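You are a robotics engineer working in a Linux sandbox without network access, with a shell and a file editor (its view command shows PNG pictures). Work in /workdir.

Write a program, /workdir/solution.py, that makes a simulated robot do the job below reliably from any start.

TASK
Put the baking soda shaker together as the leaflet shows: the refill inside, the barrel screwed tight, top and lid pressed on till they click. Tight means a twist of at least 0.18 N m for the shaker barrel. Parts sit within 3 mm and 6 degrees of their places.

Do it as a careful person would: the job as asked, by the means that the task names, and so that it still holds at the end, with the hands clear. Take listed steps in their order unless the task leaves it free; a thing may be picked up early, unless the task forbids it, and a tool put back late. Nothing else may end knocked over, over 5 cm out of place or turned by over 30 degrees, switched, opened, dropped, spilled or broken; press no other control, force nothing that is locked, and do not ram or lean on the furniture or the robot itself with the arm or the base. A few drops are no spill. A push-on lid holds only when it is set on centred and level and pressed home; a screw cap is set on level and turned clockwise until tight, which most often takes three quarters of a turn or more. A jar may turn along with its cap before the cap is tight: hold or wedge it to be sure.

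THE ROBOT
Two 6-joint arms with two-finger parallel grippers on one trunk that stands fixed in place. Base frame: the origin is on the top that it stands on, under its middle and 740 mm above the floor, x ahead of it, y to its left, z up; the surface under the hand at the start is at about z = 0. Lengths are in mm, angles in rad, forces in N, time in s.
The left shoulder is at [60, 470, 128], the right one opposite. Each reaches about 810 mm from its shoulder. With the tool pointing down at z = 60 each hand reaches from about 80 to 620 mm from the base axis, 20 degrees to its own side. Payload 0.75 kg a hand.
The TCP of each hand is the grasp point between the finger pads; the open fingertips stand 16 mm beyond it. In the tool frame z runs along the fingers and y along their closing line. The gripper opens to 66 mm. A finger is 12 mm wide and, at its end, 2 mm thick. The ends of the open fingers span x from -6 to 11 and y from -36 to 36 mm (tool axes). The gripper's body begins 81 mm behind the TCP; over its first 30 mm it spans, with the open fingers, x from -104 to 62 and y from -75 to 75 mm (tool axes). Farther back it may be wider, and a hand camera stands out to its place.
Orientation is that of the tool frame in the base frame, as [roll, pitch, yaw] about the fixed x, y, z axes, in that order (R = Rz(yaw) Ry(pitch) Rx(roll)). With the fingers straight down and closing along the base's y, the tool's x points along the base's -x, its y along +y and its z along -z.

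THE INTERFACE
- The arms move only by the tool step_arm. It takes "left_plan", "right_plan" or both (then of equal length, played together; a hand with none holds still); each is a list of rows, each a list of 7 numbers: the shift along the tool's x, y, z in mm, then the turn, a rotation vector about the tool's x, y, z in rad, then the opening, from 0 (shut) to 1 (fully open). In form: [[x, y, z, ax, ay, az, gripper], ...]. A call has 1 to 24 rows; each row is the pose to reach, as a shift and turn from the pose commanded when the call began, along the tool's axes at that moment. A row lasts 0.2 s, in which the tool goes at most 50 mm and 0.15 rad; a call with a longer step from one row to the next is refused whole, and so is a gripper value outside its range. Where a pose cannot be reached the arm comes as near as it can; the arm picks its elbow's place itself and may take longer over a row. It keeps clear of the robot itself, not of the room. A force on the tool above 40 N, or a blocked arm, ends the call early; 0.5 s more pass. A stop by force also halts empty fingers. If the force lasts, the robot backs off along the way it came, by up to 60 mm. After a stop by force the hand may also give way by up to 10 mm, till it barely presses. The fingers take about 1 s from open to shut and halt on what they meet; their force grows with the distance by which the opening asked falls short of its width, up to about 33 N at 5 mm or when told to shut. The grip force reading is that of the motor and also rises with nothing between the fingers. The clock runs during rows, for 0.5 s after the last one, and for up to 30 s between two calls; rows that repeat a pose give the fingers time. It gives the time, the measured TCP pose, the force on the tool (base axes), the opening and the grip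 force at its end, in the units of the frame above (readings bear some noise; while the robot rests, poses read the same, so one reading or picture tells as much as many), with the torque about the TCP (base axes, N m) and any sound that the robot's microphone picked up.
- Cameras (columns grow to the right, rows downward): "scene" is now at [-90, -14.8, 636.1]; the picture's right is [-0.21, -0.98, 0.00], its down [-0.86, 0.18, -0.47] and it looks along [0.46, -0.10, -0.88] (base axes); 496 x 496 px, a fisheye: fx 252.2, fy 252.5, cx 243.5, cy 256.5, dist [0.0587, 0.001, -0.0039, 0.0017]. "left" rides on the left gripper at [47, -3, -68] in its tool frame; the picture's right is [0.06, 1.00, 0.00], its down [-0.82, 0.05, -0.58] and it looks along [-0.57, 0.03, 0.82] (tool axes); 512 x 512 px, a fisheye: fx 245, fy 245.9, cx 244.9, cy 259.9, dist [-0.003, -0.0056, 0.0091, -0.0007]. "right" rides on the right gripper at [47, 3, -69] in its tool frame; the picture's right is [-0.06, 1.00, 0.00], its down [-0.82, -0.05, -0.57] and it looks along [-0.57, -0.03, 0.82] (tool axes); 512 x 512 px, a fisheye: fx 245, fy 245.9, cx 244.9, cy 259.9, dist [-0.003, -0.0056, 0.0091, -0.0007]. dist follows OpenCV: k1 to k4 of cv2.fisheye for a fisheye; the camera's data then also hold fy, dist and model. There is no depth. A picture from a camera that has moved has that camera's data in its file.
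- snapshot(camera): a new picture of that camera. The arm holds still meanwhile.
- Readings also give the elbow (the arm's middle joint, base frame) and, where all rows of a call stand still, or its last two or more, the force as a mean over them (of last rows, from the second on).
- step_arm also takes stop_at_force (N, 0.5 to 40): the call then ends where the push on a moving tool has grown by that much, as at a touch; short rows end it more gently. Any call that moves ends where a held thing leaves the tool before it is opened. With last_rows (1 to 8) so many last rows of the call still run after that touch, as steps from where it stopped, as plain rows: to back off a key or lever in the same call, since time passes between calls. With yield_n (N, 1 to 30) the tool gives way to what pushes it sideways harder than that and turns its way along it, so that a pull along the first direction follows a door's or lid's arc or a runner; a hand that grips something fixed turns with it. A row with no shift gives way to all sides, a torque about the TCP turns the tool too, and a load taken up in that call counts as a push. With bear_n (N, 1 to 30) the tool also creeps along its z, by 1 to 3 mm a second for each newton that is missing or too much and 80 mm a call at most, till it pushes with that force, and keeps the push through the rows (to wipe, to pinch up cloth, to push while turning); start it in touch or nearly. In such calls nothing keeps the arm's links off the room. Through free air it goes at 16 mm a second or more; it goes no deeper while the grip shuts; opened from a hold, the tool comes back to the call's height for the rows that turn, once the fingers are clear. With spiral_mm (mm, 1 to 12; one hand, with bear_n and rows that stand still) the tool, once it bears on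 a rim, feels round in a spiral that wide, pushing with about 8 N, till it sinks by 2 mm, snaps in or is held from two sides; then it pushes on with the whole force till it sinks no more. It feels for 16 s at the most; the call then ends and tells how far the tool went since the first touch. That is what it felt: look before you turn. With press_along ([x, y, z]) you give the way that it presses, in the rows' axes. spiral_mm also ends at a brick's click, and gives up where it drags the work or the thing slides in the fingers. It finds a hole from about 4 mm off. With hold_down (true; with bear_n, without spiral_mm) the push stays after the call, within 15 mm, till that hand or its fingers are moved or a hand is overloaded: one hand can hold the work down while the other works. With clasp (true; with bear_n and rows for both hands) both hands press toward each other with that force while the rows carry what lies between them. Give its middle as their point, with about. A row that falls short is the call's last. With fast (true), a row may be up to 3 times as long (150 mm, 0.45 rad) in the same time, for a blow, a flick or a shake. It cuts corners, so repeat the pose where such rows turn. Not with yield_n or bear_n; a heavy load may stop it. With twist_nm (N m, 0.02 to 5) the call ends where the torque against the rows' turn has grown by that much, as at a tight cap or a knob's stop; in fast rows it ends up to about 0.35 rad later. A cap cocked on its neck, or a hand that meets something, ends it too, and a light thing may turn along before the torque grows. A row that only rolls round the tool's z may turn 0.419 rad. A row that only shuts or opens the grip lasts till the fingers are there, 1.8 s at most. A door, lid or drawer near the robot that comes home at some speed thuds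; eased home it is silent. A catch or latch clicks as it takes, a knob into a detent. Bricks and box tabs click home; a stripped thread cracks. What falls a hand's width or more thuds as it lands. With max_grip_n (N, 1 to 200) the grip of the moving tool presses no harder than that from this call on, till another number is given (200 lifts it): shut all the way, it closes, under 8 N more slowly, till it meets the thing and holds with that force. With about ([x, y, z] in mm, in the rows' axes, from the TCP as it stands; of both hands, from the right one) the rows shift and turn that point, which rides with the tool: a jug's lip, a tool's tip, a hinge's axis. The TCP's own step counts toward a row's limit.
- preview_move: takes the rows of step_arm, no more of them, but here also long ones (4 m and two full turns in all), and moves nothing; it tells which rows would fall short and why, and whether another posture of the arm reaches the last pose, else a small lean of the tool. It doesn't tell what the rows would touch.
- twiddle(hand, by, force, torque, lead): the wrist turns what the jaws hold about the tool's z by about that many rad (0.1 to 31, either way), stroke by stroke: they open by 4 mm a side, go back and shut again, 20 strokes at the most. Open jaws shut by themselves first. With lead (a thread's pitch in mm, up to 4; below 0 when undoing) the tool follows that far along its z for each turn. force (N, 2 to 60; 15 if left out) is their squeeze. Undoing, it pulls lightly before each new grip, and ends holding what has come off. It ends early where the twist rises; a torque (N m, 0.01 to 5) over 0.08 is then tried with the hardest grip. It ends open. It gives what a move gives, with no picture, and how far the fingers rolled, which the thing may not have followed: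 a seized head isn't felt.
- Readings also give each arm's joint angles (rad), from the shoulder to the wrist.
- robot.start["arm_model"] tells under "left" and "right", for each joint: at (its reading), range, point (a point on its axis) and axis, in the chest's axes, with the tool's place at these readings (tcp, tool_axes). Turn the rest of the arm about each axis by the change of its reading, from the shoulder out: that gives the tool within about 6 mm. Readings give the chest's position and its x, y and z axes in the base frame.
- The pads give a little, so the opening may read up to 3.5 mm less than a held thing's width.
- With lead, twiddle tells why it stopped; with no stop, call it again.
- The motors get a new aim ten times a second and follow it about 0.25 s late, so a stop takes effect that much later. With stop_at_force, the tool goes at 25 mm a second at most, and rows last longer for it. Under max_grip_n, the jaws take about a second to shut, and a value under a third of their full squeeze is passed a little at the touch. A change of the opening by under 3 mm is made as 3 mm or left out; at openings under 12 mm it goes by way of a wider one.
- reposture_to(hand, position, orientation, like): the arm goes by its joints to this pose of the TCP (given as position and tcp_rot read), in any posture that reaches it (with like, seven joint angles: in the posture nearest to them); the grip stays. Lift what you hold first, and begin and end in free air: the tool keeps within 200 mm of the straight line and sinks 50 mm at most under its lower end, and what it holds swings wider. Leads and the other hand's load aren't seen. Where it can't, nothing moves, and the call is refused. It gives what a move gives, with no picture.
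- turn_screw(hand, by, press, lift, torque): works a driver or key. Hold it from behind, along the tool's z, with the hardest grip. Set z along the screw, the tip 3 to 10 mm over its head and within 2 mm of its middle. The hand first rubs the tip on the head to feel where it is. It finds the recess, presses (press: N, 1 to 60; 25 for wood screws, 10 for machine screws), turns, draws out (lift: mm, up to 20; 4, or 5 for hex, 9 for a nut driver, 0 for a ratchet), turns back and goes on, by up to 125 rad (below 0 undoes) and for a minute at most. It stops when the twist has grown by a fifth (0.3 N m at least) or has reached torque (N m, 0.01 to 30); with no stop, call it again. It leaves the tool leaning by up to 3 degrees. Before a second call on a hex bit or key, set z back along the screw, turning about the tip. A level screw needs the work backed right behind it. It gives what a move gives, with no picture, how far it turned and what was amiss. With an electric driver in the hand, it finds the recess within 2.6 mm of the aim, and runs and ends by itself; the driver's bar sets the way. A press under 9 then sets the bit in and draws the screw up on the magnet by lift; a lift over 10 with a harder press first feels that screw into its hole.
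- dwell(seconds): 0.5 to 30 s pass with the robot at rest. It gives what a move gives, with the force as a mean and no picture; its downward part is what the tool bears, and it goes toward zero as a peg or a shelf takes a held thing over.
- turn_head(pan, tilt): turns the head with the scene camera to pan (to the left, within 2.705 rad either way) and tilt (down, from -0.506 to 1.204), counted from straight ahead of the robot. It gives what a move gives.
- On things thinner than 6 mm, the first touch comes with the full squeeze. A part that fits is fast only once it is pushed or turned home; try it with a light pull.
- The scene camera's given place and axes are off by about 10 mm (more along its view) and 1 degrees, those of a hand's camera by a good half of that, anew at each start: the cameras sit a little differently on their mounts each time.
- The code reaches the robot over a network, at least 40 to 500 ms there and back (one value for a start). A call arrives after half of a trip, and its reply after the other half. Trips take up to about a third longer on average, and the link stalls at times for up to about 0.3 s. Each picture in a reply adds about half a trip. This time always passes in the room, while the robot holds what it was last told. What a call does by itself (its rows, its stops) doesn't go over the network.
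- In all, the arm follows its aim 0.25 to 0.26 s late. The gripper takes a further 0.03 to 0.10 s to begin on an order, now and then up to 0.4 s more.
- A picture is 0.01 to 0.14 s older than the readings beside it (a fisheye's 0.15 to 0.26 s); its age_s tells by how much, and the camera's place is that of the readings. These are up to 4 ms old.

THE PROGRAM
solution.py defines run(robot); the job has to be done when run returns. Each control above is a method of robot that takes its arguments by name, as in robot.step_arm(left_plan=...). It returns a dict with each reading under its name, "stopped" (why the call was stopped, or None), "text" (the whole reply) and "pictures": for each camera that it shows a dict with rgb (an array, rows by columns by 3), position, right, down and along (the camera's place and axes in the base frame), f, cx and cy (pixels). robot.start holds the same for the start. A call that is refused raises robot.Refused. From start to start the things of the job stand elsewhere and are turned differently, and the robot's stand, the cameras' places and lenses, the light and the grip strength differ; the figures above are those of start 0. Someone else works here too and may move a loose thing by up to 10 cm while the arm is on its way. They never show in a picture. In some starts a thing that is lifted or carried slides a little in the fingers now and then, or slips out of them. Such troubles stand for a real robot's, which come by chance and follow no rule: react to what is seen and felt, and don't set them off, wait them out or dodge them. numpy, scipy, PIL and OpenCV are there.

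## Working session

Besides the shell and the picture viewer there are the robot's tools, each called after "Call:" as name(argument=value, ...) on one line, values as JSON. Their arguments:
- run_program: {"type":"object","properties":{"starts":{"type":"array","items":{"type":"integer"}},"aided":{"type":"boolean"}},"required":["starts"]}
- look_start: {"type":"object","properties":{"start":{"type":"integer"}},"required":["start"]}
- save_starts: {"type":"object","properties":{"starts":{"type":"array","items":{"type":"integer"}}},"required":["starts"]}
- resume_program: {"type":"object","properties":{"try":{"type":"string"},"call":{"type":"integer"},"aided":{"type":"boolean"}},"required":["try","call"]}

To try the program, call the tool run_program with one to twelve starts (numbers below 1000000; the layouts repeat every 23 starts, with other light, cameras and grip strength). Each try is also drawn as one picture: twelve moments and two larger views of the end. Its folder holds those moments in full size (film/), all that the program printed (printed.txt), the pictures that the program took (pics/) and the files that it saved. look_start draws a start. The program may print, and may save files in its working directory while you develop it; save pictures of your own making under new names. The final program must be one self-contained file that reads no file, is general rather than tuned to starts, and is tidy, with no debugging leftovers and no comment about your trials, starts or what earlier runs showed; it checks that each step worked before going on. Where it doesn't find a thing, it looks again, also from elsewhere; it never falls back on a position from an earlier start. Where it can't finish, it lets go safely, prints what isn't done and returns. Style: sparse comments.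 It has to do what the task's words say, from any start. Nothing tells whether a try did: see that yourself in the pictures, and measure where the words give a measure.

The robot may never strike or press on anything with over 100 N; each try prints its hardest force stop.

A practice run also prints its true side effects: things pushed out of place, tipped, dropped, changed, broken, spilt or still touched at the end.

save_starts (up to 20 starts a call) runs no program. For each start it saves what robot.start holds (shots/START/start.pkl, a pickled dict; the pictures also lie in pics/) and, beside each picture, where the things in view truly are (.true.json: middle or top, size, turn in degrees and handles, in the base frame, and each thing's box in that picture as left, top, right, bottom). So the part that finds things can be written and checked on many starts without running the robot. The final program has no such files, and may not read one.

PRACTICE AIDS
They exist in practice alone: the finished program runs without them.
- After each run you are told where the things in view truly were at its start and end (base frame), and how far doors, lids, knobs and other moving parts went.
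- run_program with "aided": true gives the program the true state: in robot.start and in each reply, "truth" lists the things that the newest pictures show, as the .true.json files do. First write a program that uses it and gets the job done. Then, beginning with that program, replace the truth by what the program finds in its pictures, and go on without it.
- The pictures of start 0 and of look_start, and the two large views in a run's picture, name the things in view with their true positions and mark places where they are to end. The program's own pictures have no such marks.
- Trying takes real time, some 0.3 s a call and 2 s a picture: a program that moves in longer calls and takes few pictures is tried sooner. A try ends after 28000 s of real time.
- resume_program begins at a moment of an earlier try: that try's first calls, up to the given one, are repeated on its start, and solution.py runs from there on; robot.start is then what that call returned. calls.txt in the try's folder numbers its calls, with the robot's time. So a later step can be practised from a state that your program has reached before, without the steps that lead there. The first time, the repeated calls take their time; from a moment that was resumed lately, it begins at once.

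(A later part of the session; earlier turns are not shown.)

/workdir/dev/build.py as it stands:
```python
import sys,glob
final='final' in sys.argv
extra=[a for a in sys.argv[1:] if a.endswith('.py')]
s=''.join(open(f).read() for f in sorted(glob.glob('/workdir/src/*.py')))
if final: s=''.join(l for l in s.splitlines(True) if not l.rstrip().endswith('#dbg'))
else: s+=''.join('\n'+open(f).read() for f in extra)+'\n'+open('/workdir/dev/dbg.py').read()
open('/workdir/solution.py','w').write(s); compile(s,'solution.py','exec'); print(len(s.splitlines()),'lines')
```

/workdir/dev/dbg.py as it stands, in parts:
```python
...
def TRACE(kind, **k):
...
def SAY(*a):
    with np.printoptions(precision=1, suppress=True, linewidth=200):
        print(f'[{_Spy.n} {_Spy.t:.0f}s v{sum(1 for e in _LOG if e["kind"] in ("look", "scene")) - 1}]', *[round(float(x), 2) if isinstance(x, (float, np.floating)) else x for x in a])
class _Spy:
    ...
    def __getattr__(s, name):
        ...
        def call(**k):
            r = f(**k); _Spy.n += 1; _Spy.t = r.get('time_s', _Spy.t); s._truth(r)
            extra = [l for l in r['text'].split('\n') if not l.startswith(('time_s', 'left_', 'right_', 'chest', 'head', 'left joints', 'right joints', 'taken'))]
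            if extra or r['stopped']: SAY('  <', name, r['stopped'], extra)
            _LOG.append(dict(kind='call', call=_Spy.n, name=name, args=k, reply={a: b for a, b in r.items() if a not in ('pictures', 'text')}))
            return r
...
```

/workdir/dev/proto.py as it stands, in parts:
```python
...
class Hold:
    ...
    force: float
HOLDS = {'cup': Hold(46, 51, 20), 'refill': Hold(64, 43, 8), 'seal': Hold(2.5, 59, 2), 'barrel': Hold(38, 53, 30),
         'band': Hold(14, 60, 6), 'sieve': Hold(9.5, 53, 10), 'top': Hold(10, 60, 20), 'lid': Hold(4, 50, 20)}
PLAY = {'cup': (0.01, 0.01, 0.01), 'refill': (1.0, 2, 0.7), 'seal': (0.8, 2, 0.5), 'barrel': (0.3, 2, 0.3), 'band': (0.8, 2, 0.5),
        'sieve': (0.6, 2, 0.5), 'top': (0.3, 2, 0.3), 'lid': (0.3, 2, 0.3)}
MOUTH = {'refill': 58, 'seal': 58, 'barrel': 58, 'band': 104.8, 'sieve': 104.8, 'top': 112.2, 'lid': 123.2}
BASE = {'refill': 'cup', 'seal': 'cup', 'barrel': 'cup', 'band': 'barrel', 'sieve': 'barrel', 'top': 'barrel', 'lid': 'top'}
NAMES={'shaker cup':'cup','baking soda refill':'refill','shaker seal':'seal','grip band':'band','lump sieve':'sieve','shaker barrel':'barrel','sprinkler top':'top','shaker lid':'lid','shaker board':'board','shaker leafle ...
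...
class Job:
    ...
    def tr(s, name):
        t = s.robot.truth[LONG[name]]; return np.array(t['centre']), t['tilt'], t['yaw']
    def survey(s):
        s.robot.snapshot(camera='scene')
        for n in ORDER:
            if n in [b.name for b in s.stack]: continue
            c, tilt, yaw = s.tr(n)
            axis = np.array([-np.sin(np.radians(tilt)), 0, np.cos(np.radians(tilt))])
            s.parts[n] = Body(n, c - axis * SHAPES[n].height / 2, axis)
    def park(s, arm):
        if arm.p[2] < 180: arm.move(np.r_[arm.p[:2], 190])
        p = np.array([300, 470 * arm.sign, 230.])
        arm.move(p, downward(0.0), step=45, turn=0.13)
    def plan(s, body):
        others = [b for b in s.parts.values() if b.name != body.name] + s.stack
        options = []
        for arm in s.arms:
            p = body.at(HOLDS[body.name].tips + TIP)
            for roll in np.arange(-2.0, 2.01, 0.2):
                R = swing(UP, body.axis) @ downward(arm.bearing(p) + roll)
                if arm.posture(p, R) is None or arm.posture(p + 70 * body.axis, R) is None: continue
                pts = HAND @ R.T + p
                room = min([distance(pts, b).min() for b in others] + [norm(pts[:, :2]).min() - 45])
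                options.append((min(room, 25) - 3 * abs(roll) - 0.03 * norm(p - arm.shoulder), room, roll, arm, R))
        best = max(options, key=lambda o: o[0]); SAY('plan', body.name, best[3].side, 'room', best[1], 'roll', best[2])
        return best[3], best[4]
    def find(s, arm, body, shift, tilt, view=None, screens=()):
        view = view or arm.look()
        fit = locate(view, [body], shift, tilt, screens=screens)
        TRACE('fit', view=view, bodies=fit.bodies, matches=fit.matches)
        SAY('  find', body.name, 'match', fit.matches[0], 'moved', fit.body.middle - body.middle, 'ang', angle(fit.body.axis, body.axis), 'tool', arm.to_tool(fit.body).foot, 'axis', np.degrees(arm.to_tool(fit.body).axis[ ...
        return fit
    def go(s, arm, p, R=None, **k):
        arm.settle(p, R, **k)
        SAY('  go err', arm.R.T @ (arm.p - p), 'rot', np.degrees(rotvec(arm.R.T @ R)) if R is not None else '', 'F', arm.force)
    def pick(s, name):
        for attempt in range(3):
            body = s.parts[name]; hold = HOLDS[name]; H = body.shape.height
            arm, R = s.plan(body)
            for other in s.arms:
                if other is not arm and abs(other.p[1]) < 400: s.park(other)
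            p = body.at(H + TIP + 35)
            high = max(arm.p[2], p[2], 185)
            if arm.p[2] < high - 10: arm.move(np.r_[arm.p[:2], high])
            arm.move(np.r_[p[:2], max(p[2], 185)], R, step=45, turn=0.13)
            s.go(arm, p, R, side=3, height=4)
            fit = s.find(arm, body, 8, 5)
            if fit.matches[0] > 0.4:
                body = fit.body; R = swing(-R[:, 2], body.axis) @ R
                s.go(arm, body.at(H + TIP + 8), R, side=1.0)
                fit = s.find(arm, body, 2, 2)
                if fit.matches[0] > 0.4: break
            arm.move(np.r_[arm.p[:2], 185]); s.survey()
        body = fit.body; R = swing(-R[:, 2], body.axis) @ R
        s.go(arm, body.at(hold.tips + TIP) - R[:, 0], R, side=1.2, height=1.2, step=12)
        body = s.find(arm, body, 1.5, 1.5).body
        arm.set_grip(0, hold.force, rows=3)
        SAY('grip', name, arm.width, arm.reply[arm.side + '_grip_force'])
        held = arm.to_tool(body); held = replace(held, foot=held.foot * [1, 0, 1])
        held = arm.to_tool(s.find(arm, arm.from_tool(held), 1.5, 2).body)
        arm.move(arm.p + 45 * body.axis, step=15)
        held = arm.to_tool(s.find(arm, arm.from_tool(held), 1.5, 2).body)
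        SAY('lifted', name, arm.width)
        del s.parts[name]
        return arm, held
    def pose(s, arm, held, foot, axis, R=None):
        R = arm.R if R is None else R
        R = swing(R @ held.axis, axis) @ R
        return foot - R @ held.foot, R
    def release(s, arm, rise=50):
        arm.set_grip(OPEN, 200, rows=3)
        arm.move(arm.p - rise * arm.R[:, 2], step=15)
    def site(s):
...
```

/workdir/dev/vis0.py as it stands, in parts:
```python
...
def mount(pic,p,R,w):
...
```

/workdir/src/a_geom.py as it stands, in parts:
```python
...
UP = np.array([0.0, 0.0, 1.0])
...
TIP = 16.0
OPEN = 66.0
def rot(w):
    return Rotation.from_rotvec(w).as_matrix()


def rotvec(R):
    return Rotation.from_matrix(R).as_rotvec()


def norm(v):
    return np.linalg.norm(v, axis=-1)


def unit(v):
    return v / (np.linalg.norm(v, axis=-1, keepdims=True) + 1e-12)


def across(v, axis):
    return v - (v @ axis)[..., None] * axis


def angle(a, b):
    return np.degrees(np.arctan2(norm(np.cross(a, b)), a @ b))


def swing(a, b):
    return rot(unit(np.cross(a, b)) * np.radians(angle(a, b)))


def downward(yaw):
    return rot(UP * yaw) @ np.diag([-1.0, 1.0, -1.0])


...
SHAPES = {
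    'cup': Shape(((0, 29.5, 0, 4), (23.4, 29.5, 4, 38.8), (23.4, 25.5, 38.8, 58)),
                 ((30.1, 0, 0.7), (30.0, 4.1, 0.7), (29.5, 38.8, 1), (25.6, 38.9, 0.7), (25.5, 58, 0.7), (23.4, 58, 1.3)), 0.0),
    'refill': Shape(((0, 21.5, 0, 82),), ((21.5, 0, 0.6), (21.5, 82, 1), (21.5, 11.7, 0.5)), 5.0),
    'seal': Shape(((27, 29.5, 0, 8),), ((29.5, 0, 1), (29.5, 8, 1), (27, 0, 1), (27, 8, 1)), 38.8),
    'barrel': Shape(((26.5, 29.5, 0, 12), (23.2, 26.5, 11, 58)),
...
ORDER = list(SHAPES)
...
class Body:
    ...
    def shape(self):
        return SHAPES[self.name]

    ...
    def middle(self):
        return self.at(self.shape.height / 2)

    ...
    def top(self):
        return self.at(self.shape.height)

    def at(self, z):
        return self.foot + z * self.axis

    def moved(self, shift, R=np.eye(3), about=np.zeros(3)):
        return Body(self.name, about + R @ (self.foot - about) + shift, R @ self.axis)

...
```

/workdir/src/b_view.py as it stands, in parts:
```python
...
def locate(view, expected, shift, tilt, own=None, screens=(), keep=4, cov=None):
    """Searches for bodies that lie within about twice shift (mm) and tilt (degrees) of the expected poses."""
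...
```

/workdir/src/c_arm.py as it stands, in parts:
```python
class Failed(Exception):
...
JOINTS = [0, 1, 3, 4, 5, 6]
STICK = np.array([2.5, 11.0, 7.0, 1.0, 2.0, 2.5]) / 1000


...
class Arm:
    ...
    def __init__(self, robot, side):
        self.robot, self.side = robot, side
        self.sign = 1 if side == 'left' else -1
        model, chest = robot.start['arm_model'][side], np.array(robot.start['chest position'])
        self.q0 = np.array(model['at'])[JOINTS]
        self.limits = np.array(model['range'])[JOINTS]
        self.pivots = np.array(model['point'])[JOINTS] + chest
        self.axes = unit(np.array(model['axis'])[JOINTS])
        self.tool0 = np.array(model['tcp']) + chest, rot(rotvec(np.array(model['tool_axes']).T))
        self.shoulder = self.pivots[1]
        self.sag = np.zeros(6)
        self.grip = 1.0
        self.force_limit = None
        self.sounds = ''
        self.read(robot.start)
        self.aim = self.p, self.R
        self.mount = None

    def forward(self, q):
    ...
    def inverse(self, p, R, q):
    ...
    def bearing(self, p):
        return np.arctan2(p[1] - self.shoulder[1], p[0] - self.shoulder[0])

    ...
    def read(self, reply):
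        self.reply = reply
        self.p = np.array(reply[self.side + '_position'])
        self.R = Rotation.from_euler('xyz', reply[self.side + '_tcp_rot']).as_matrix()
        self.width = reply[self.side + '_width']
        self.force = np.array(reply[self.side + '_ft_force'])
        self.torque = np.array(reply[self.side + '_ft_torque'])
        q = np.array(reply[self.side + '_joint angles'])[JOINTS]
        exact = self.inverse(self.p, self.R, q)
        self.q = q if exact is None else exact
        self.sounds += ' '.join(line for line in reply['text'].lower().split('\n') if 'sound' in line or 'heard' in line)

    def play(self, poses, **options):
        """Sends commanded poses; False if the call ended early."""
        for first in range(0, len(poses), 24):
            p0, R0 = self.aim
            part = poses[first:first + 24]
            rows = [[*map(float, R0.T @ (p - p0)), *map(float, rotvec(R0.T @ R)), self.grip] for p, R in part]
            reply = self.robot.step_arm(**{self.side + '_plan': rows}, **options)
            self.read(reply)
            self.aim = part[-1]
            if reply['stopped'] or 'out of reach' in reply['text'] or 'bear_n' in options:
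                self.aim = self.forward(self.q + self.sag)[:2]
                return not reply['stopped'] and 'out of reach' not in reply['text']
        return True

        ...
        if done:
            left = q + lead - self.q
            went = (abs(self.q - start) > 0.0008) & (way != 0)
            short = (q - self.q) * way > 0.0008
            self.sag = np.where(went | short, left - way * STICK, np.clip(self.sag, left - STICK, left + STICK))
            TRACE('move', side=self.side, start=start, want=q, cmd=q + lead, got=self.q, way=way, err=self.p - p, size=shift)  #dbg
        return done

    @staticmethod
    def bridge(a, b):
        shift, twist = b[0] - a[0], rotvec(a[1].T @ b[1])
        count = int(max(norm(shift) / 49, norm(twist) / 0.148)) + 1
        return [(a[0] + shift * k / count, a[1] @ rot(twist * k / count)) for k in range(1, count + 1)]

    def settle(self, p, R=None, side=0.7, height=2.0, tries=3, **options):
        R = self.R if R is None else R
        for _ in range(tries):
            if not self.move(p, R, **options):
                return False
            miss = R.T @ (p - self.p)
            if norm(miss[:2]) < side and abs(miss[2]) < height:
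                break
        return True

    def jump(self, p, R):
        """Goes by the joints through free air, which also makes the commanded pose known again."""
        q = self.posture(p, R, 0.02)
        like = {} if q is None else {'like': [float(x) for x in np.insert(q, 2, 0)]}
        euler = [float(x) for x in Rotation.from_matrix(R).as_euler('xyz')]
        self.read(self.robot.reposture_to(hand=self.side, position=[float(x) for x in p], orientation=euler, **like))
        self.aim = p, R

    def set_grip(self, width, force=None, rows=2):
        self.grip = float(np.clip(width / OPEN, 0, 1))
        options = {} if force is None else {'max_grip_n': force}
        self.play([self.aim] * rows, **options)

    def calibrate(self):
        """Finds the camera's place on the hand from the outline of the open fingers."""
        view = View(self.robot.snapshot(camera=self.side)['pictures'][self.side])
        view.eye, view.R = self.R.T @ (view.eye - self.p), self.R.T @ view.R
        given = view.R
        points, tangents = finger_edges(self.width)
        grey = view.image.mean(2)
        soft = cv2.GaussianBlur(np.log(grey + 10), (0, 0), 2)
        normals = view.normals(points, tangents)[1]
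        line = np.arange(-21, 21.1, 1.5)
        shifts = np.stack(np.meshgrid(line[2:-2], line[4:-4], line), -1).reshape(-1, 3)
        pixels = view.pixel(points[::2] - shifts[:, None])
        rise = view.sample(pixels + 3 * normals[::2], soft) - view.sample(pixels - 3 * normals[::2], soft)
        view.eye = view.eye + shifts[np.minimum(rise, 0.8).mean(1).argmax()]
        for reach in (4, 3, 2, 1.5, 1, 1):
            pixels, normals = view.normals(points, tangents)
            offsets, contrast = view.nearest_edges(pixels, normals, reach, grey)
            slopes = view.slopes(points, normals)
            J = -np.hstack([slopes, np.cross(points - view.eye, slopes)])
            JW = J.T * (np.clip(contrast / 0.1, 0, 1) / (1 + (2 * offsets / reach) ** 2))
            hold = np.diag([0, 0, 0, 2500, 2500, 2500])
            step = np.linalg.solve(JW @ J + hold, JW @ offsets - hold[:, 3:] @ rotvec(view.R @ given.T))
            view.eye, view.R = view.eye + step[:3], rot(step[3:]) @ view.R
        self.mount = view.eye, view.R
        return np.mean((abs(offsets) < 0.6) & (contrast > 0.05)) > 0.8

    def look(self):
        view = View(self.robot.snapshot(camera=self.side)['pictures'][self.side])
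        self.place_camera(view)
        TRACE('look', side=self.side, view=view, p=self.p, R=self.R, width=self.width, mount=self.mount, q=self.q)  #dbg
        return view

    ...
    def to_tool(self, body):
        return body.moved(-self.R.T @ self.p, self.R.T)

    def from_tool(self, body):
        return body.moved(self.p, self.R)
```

View /tmp/a.png

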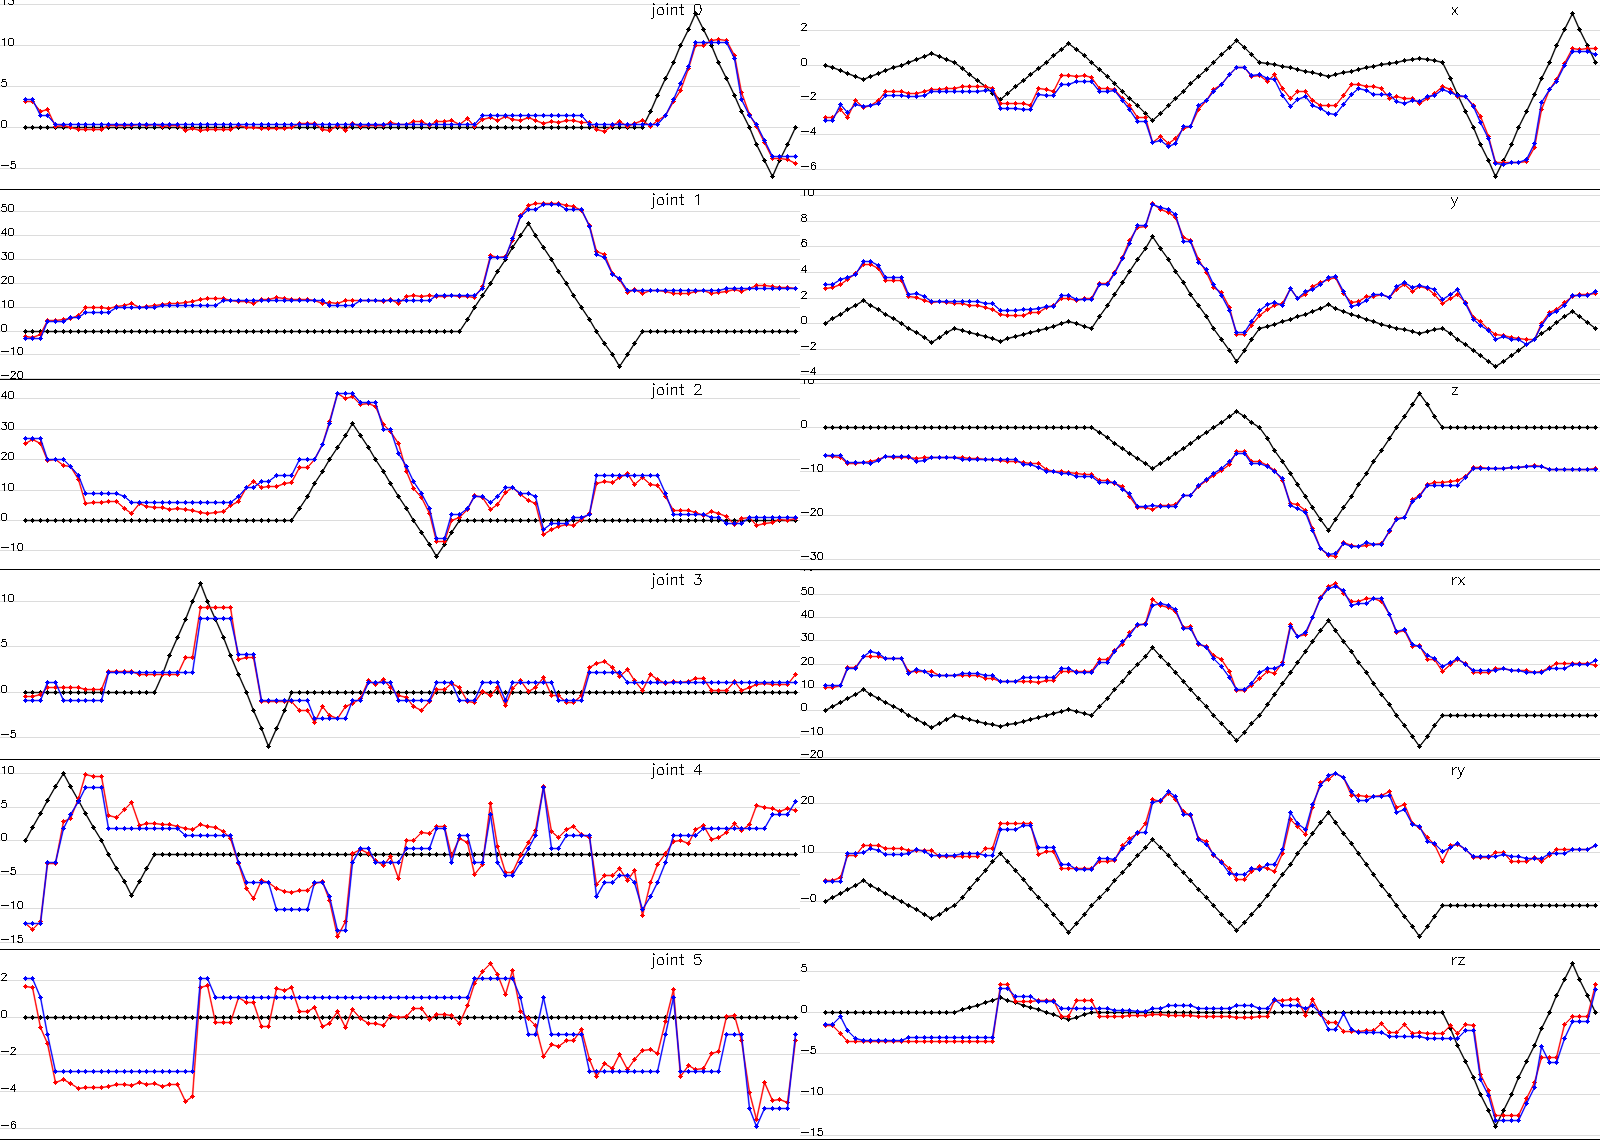

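```bash
cd /workdir; python3 - <<'E'
s=open('src/c_arm.py').read()
s=s.replace("STICK = np.array([2.5, 11.0, 7.0, 1.0, 2.0, 2.5]) / 1000\n","""SAG = np.array([0.0, -17.0, -12.0, 0.0, 0.0, 0.0]) / 1000
STICK = np.array([3.0, 12.0, 5.0, 1.5, 2.0, 2.0]) / 1000
SLACK = np.array([5.0, 10.0]) / 1000
""")
s=s.replace("        self.sag = np.zeros(6)\n","        self.trim = np.zeros(6)\n").replace("        self.force_limit = None\n        self.sounds = ''\n","        self.heard = ''\n")
s=s.replace("""        self.sounds += ' '.join(line for line in reply['text'].lower().split('\\n') if 'sound' in line or 'heard' in line)""","""        self.heard += ' '.join(line for line in reply['text'].split('\\n') if line.startswith('heard'))""")
old=s[s.index("    def play("):s.index("    @staticmethod")]
new='''    def lead(self, q, way=0):
        """How far the joints have to be aimed beyond q to get there against weight and friction."""
        load = np.ones(6)
        load[1] = norm((self.forward(q)[0] - self.shoulder)[:2]) / 450
        return load * (SAG + way * STICK) + self.trim

    def play(self, poses, **options):
        """Sends commanded poses; False if the call ended early."""
        for first in range(0, len(poses), 24):
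            p0, R0 = self.aim
            part = poses[first:first + 24]
            rows = [[*map(float, R0.T @ (p - p0)), *map(float, rotvec(R0.T @ R)), self.grip] for p, R in part]
            reply = self.robot.step_arm(**{self.side + '_plan': rows}, **options)
            self.read(reply)
            self.aim = part[-1]
            if reply['stopped'] or 'out of reach' in reply['text']:
                self.aim = self.p, self.R
                return False
        return True

    def move(self, p, R=None, step=35.0, turn=0.11, lever=TIP, free=True, **options):
        """Goes straight to a pose. The wrist stands in for turns of base and shoulder too small to beat their friction."""
        R = self.R if R is None else R
        shift, twist = p - self.p, rotvec(self.R.T @ R)
        count = int(max(norm(shift) / step, norm(twist) / turn)) + 1
        path = [self.q]
        for k in range(1, count + 1):
            path.append(self.inverse(self.p + shift * k / count, self.R @ rot(twist * k / count), path[-1]))
            if path[-1] is None:
                raise Failed(f'the {self.side} hand cannot reach {np.round(p)}')
        path = np.array(path)
        spared = (self.q - path)[:, :2] * (abs(self.q - path)[:, :2].max(0) < SLACK)
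        J = self.forward(path[-1])[2]
        J = J[:3] + np.cross(J[3:].T, lever * R[:, 2]).T
        path[:, :2] += spared
        path[:, 2:5] -= np.linalg.solve(J[:, 2:5], J[:, :2] @ spared.T).T
        poses = [self.aim]
        for before, q in zip(path, path[1:]):
            way = np.clip((q - before) * count / 0.001, -1, 1)
            poses += self.bridge(poses[-1], self.forward(q + self.lead(q, way))[:2])
        done = self.play(poses[1:] + poses[-1:] * (norm(shift) > 10 * count), **options)
        TRACE('move', side=self.side, start=path[0], want=q, cmd=q + self.lead(q, way), got=self.q, way=way, err=self.p + lever * self.R[:, 2] - p - lever * R[:, 2], size=shift, free=free and done, p=p, F=self.force)  #dbg
        if done and free:
            self.trim = np.clip(self.trim + 0.4 * (q - self.q), -0.02, 0.02)
        return done

'''
s=s.replace(old,new)
old=s[s.index("    def settle("):s.index("    def jump(")]
new='''    def settle(self, p, R=None, side=0.7, height=2.0, tries=3, lever=TIP, **options):
        R = self.R if R is None else R
        for _ in range(tries):
            if not self.move(p, R, lever=lever, **options):
                return False
            miss = R.T @ (p - self.p + lever * (R - self.R)[:, 2])
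            if norm(miss[:2]) < side and abs(miss[2]) < height:
                break
        return True

'''
s=s.replace(old,new)
old=s[s.index("    def set_grip("):s.index("    def calibrate(")]
new='''    def set_grip(self, width, force=200):
        self.grip = float(np.clip(width / OPEN, 0, 1))
        for _ in range(4):
            before = self.width
            self.play([self.aim], max_grip_n=force)
            if abs(self.width - before) < 0.3 or abs(self.width - width) < 2:
                break

'''
s=s.replace(old,new)
open('src/c_arm.py','w').write(s)

s=open('dev/proto.py').read()
s=s.replace("Hold(2.5, 59, 2)","Hold(3.8, 59, 3)")
old=s[s.index("    def park("):s.index("    def plan(")]
s=s.replace(old,'''    def park(s, arm):
        if arm.p[2] < 165: arm.move(np.r_[arm.p[:2], 175])
        p = np.array([300, 470 * arm.sign, 230.])
        arm.move(p, downward(0.0), step=45, turn=0.13)
''')
s=s[:s.index("    def go(")]+'''    def go(s, arm, p, R=None, **k):
        arm.settle(p, R, **k)
        SAY('  go err', arm.R.T @ (arm.p - p), 'rot', np.degrees(rotvec(arm.R.T @ R)) if R is not None else '', 'F', arm.force)
    def pick(s, name):
        for attempt in range(3):
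            body = s.parts[name]; hold = HOLDS[name]; H = body.shape.height
            arm, R = s.plan(body)
            for other in s.arms:
                if other is not arm and other.sign * other.p[1] < 440: s.park(other)
            p = body.at(H + TIP + 30)
            high = max(p[2], 170)
            if arm.p[2] < high - 10: arm.move(np.r_[arm.p[:2], high])
            arm.move(np.r_[p[:2], high], R, step=45, turn=0.13)
            arm.jump(np.r_[p[:2], high], R)
            arm.move(p, R)
            fit = s.find(arm, body, 8, 4)
            if fit.matches[0] > 0.4:
                body = fit.body; R = swing(-R[:, 2], body.axis) @ R
                arm.move(body.at(H + TIP + 8), R)
                fit = s.find(arm, body, 2, 3)
                if fit.matches[0] > 0.4: break
            arm.move(np.r_[arm.p[:2], 185]); s.park(arm); s.survey()
        body = fit.body; R = swing(-R[:, 2], body.axis) @ R
        s.go(arm, body.at(H + TIP + 5) - R[:, 0], R, side=1.0, height=3)
        for k in range(4):
            arm.move(body.at(hold.tips + TIP) - R[:, 0], R, step=6)
            body = s.find(arm, body, 1.5, 1.5).body
            miss = arm.to_tool(body).at(hold.tips) - [1, 0, TIP]
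            if abs(miss[0]) < 1.5 and abs(miss[1]) < 1.2 and abs(miss[2]) < min(1.2 + hold.tips / 20, 3): break
        arm.set_grip(0, hold.force)
        SAY('grip', name, arm.width, arm.reply[arm.side + '_grip_force'])
        held = arm.to_tool(body); held = held.moved(-held.at(hold.tips) * [0, 1, 0])
        arm.move(arm.p + 45 * body.axis, step=15)
        fit = s.find(arm, arm.from_tool(held), 1.5, 2)
        held = arm.to_tool(fit.body)
        SAY('lifted', name, arm.width)
        if fit.matches[0] < 0.3: raise Failed('lost')
        del s.parts[name]
        return arm, held
    def pose(s, arm, held, foot, axis, R=None):
        R = arm.R if R is None else R
        R = swing(R @ held.axis, axis) @ R
        return foot - R @ held.foot, R
    def release(s, arm, rise=50):
        arm.set_grip(OPEN)
        arm.move(arm.p - rise * arm.R[:, 2], step=15, free=False)
    def site(s):
        best = None
        for x in range(200, 281, 10):
            for y in range(-60, 61, 10):
                room = min(norm(b.middle[:2] - [x, y]) for b in s.parts.values() if b.name != 'cup')
                reach = np.hypot(x - 60, 470 + abs(y))
                score = min(room, 120) - max(reach - 510, 0) * 1.0
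                if best is None or score > best[0]: best = score, np.array([x, y, 9.0]), room
        SAY('site', best)
        return best[1]
    def set_cup(s):
        site = s.site()
        arm, held = s.pick('cup')
        R = downward(arm.bearing(site))
        p, R = s.pose(arm, held, site + 100 * UP, unit(UP + arm.from_tool(held).axis), R)
        arm.move(np.r_[arm.p[:2], p[2]])
        arm.move(p, R)
        arm.move(p - 88 * UP, R)
        for k in range(10):
            z = arm.p[2]
            arm.move(np.r_[p[:2], z - 5], R, free=False)
            SAY('down', arm.p, arm.force)
            if arm.p[2] > z - 2 and k: break
        cup = arm.from_tool(held)
        s.release(arm, 35)
        cup = s.find(arm, cup, 3, 3).body
        s.stack = [cup]
    def see_stack(s, arm, view, stack, shift, tilt, screens=(), own=None):
        fit = locate(view, stack, shift, tilt, own or [PLAY[b.name] for b in stack], screens)
        TRACE('fit', view=view, bodies=fit.bodies, matches=fit.matches)
        cup = fit.bodies[0]
        SAY('  stack', np.round(fit.matches, 2).tolist(), 'moved', arm.R.T @ (fit.body.top - stack[-1].top), 'ang', angle(cup.axis, stack[0].axis), 'cup', cup.foot, np.degrees(cup.axis[:2]), 'seats', np.array([(b.foot - cup.foot) @ cup.axis for b in fit.bodies]), 'side', np.array([norm(across(b.foot - cup.foot, cup.axis)) for b in fit.bodies]))
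        return fit.bodies
    def rel(s, name):
        return s.tr(name)[0] - s.tr('cup')[0] + UP * (29 - SHAPES[name].height / 2)
    def add(s, name):
        arm, held = s.pick(name)
        stack = s.stack
        cup = stack[0]
        height = max((b.top - cup.foot) @ cup.axis for b in stack)
        R = downward(arm.bearing(cup.foot) + (2.4 if name == 'barrel' else 1.8))
        p, R = s.pose(arm, held, cup.at(height + 18), cup.axis, R)
        aside = p - 50 * R[:, 0]
        safe = max(aside[2], 110 + held.foot[2])
        arm.move(np.r_[arm.p[:2], safe])
        arm.move(np.r_[aside[:2], safe], R, step=40)
        s.go(arm, aside, R, side=4, height=4)
        view = arm.look()
        held = arm.to_tool(s.find(arm, arm.from_tool(held), 1.5, 2, view).body)
        stack = s.see_stack(arm, view, stack, 6, 3, [arm.from_tool(held)])
        i = ORDER.index(BASE[name]); rim = stack[i].shape.height
        goal = height + 9 - (stack[i].top - stack[0].foot) @ stack[0].axis
        for k in range(16):
            p, R = s.pose(arm, held, stack[i].at(rim + goal), stack[0].axis)
            arm.move(p, R, step=15 if goal > 0 else 4, lever=held.foot[2], free=goal > 0)
            view = arm.look()
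            held = arm.to_tool(s.find(arm, arm.from_tool(held), 0.7, 1, view, stack).body)
            stack = s.see_stack(arm, view, stack, 0.8, 0.4, [arm.from_tool(held)], [(0.1, 0.1, 0.1)] * len(stack))
            rel = arm.from_tool(held).foot - stack[i].top
            level, off = rel @ stack[0].axis, norm(across(rel, stack[0].axis))
            SAY('  goal', goal, 'level', level, 'off', arm.R.T @ across(rel, stack[0].axis), 'F', arm.force, 'true', s.rel(name))
            if level < -2.5: break
            goal = 3 if level > 7 or off > (0.7 if level > 0.5 else 1.3) else min(level, 1) - 5
        else: raise Failed('no way in')
        base = stack[i]
        for k in range(12):
            before = arm.p[2]
            want = SHAPES[name].seat - 2 - (base.top - stack[0].foot) @ stack[0].axis
            goal = max(level - 20, min(want + 3, level - 3))
            p, R = s.pose(arm, held, base.at(rim + goal), stack[0].axis)
            arm.move(p, R, step=4, lever=held.foot[2], free=False)
            held = arm.to_tool(s.find(arm, arm.from_tool(held), 1, 2, None, stack).body)
            new = (arm.from_tool(held).foot - base.top) @ base.axis
            SAY('  goal', goal, 'level', new, 'F', arm.force, 'w', arm.width, 'true', s.rel(name))
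            stuck = new > level - 1; level = new
            if stuck and k: break
        if name == 'barrel':
            for stroke in range(4):
                for k in range(4):
                    p, R = arm.aim
                    arm.play([(p, R @ rot(UP * 0.2 * i)) for i in range(1, 7)], bear_n=12, twist_nm=0.35)
                    s.robot.snapshot(camera='scene')
                    SAY('  screw', k, arm.p, np.degrees(arm.R[:2, 2]), 'q', np.round(arm.q[5], 2), 'F', arm.force, 'T', arm.torque.tolist(), 'true', *s.tr('barrel'), *s.tr('cup'))
                    if arm.reply['stopped']: break
                if arm.reply['stopped']: break
                arm.set_grip(OPEN)
                p, R = arm.aim
                arm.play([(p, R @ rot(-UP * 0.4 * i)) for i in range(1, 13)])
                SAY('  back', arm.p)
                s.find(arm, arm.from_tool(held), 3, 2)
                arm.set_grip(0, 30)
        if name in ('top', 'lid'):
            for force in (10, 18, 28):
                arm.play([arm.aim] * 12, bear_n=force)
                held = arm.to_tool(s.find(arm, arm.from_tool(held), 2, 2, None, stack).body)
                SAY('  pressed', force, arm.p, 'F', arm.force, 'true', s.rel(name), arm.heard)
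                if 'click' in arm.reply['text']: break
        placed = arm.from_tool(held)
        s.release(arm, max(b.top[2] for b in stack + [placed]) + 15 + TIP - arm.p[2])
        s.stack = s.see_stack(arm, arm.look(), stack + [placed], 3, 1.5)
        SAY('PLACED', name, 'true', s.rel(name), s.tr(name)[1], s.tr('cup'))

def run(robot):
    job = Job(robot)
    for arm in job.arms:
        SAY('cal', arm.calibrate(), arm.mount[0])
        arm.jump(np.array([300, 470 * arm.sign, 230.]), downward(0.0))
    robot.turn_head(pan=0, tilt=1.2)
    job.survey()
    job.set_cup()
    for name in ORDER[1:]:
        job.add(name)
    for arm in job.arms: job.park(arm)
'''
s=s.replace("'top': 'barrel', 'lid': 'top'}","'top': 'sieve', 'lid': 'top'}")
open('dev/proto.py','w').write(s)
s=open('dev/dbg.py').read()
s=s.replace("'right joints', 'taken'))","'right joints', 'taken', 'stops so far'))").replace("if extra or r['stopped']: SAY('  <', name, r['stopped'], extra)","if extra or r['stopped']: SAY('  <', name, extra or r['stopped'])")
open('dev/dbg.py','w').write(s)
E
python3 dev/build.py dev/proto.py
```

```text
833 lines
```

Call:
run_program(starts=[19], aided=true)

```text
start 19: the program ran to its end; ended at 7 s after 6 calls; force stops 0; side effects: none; picture: runs/010_start19/film.png
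truly, at the start (base frame, mm): shaker cup middle [254.0, 125.0, 38.0], turned 15.0 degrees; baking soda refill middle [256.0, 251.0, 50.0], turned 135.0 degrees; shaker seal middle [306.0, 396.0, 13.0], turned -92.0 degrees; grip band middle [280.0, 0.0, 23.0], turned -22.0 degrees; lump sieve middle [197.0, -228.0, 17.0], turned 31.0 degrees; shaker barrel middle [218.0, 374.0, 38.0], turned -32.0 degrees; sprinkler top middle [298.0, -173.0, 25.0], turned 11.0 degrees; shaker lid middle [109.0, 76.0, 6.0], turned -167.0 degrees; shaker board middle [357.0, 84.0, 5.0], turned -92.0 degrees; shaker leaflet middle [677.0, 80.0, 133.0], turned -90.0 degrees
truly, at the end (base frame, mm): shaker cup middle [254.0, 125.0, 38.0], turned 15.0 degrees; baking soda refill middle [256.0, 251.0, 50.0], turned 135.0 degrees; shaker seal middle [306.0, 396.0, 13.0], turned -92.0 degrees; grip band middle [280.0, 0.0, 23.0], turned -22.0 degrees; lump sieve middle [197.0, -228.0, 17.0], turned 31.0 degrees; shaker barrel middle [218.0, 374.0, 38.0], turned -32.0 degrees; sprinkler top middle [298.0, -173.0, 25.0], turned 11.0 degrees; shaker lid middle [109.0, 76.0, 6.0], turned -167.0 degrees; shaker board middle [357.0, 84.0, 5.0], turned -92.0 degrees
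[1 0s v-1] cal True [ 47.7  -4.  -78.7]
[3 2s v-1] cal True [ 52.3  10.1 -76.4]
[6 7s v-1] site (np.float64(82.46211251235322), array([200., -20.,   9.]), np.float64(82.46211251235322))
[6 7s v-1] plan cup left room 43.26 roll -0.0
Traceback (most recent call last):
  File "solution.py", line 830, in run
    try: _run(_Spy(robot))
         ~~~~^^^^^^^^^^^^^
  File "solution.py", line 793, in run
    job.set_cup()
    ~~~~~~~~~~~^^
  File "solution.py", line 696, in set_cup
    arm, held = s.pick('cup')
                ~~~~~~^^^^^^^
  File "solution.py", line 650, in pick
    arm.move(np.r_[p[:2], high], R, step=45, turn=0.13)
    ~~~~~~~~^^^^^^^^^^^^^^^^^^^^^^^^^^^^^^^^^^^^^^^^^^^
  File "solution.py", line 483, in move
    done = self.play(poses[1:] + poses[-1:] * (norm(shift) > 10 * count), **options)
                                 ~~~~~~~~~~~^~~~~~~~~~~~~~~~~~~~~~~~~~~~
TypeError: can't multiply sequence by non-int of type 'numpy.bool'

real 5 cpu 0
```

```bash
cd /workdir && ls -la . src dev && wc -l src/*.py dev/*.py
```

```text
.:
total 80
drwxr-xr-x  8 agent agent  4096 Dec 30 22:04 .
drwxr-xr-x 22 root  root   4096 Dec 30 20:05 ..
drwxr-xr-x  2 agent agent  4096 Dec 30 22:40 dev
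drwxr-xr-x  2 agent agent  4096 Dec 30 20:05 pics
drwxr-xr-x 10 agent agent  4096 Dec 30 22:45 runs
drwxr-xr-x 25 agent agent  4096 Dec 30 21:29 shots
-rw-r--r--  1 agent agent 41981 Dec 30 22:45 solution.py
drwxr-xr-x  2 agent agent  4096 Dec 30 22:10 src
drwxr-xr-x  3 agent agent  4096 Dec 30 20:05 start0

dev:
total 96
drwxr-xr-x 2 agent agent  4096 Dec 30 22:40 .
drwxr-xr-x 8 agent agent  4096 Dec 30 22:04 ..
-rw-r--r-- 1 agent agent  2023 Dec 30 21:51 base0.py
-rw-r--r-- 1 agent agent   459 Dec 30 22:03 build.py
-rw-r--r-- 1 agent agent  1532 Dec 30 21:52 calfing.py
-rw-r--r-- 1 agent agent  3563 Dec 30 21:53 calfing2.py
-rw-r--r-- 1 agent agent  4085 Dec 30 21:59 calprof.py
-rw-r--r-- 1 agent agent  2136 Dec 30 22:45 dbg.py
-rw-r--r-- 1 agent agent   882 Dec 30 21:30 e1.py
-rw-r--r-- 1 agent agent   729 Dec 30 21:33 e2.py
-rw-r--r-- 1 agent agent  1371 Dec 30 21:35 e3.py
-rw-r--r-- 1 agent agent  1189 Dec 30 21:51 e4.py
-rw-r--r-- 1 agent agent   720 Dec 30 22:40 e5.py
-rw-r--r-- 1 agent agent  1343 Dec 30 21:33 kin.py
-rw-r--r-- 1 agent agent  2867 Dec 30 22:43 lib.py
-rw-r--r-- 1 agent agent   548 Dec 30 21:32 mont.py
-rw-r--r-- 1 agent agent 12454 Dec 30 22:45 proto.py
-rw-r--r-- 1 agent agent   752 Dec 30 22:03 show.py
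-rw-r--r-- 1 agent agent  9015 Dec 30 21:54 vis0.py

src:
total 40
drwxr-xr-x 2 agent agent  4096 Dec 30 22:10 .
drwxr-xr-x 8 agent agent  4096 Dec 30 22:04 ..
-rw-r--r-- 1 agent agent  4903 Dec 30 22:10 a_geom.py
-rw-r--r-- 1 agent agent 11679 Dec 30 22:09 b_view.py
-rw-r--r-- 1 agent agent 10807 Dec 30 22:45 c_arm.py
  135 src/a_geom.py
  218 src/b_view.py
  215 src/c_arm.py
   37 dev/base0.py
    7 dev/build.py
   26 dev/calfing.py
   71 dev/calfing2.py
   58 dev/calprof.py
   36 dev/dbg.py
   22 dev/e1.py
   16 dev/e2.py
   28 dev/e3.py
   26 dev/e4.py
   15 dev/e5.py
   28 dev/kin.py
   39 dev/lib.py
   14 dev/mont.py
  227 dev/proto.py
   13 dev/show.py
  146 dev/vis0.py
 1377 total
```

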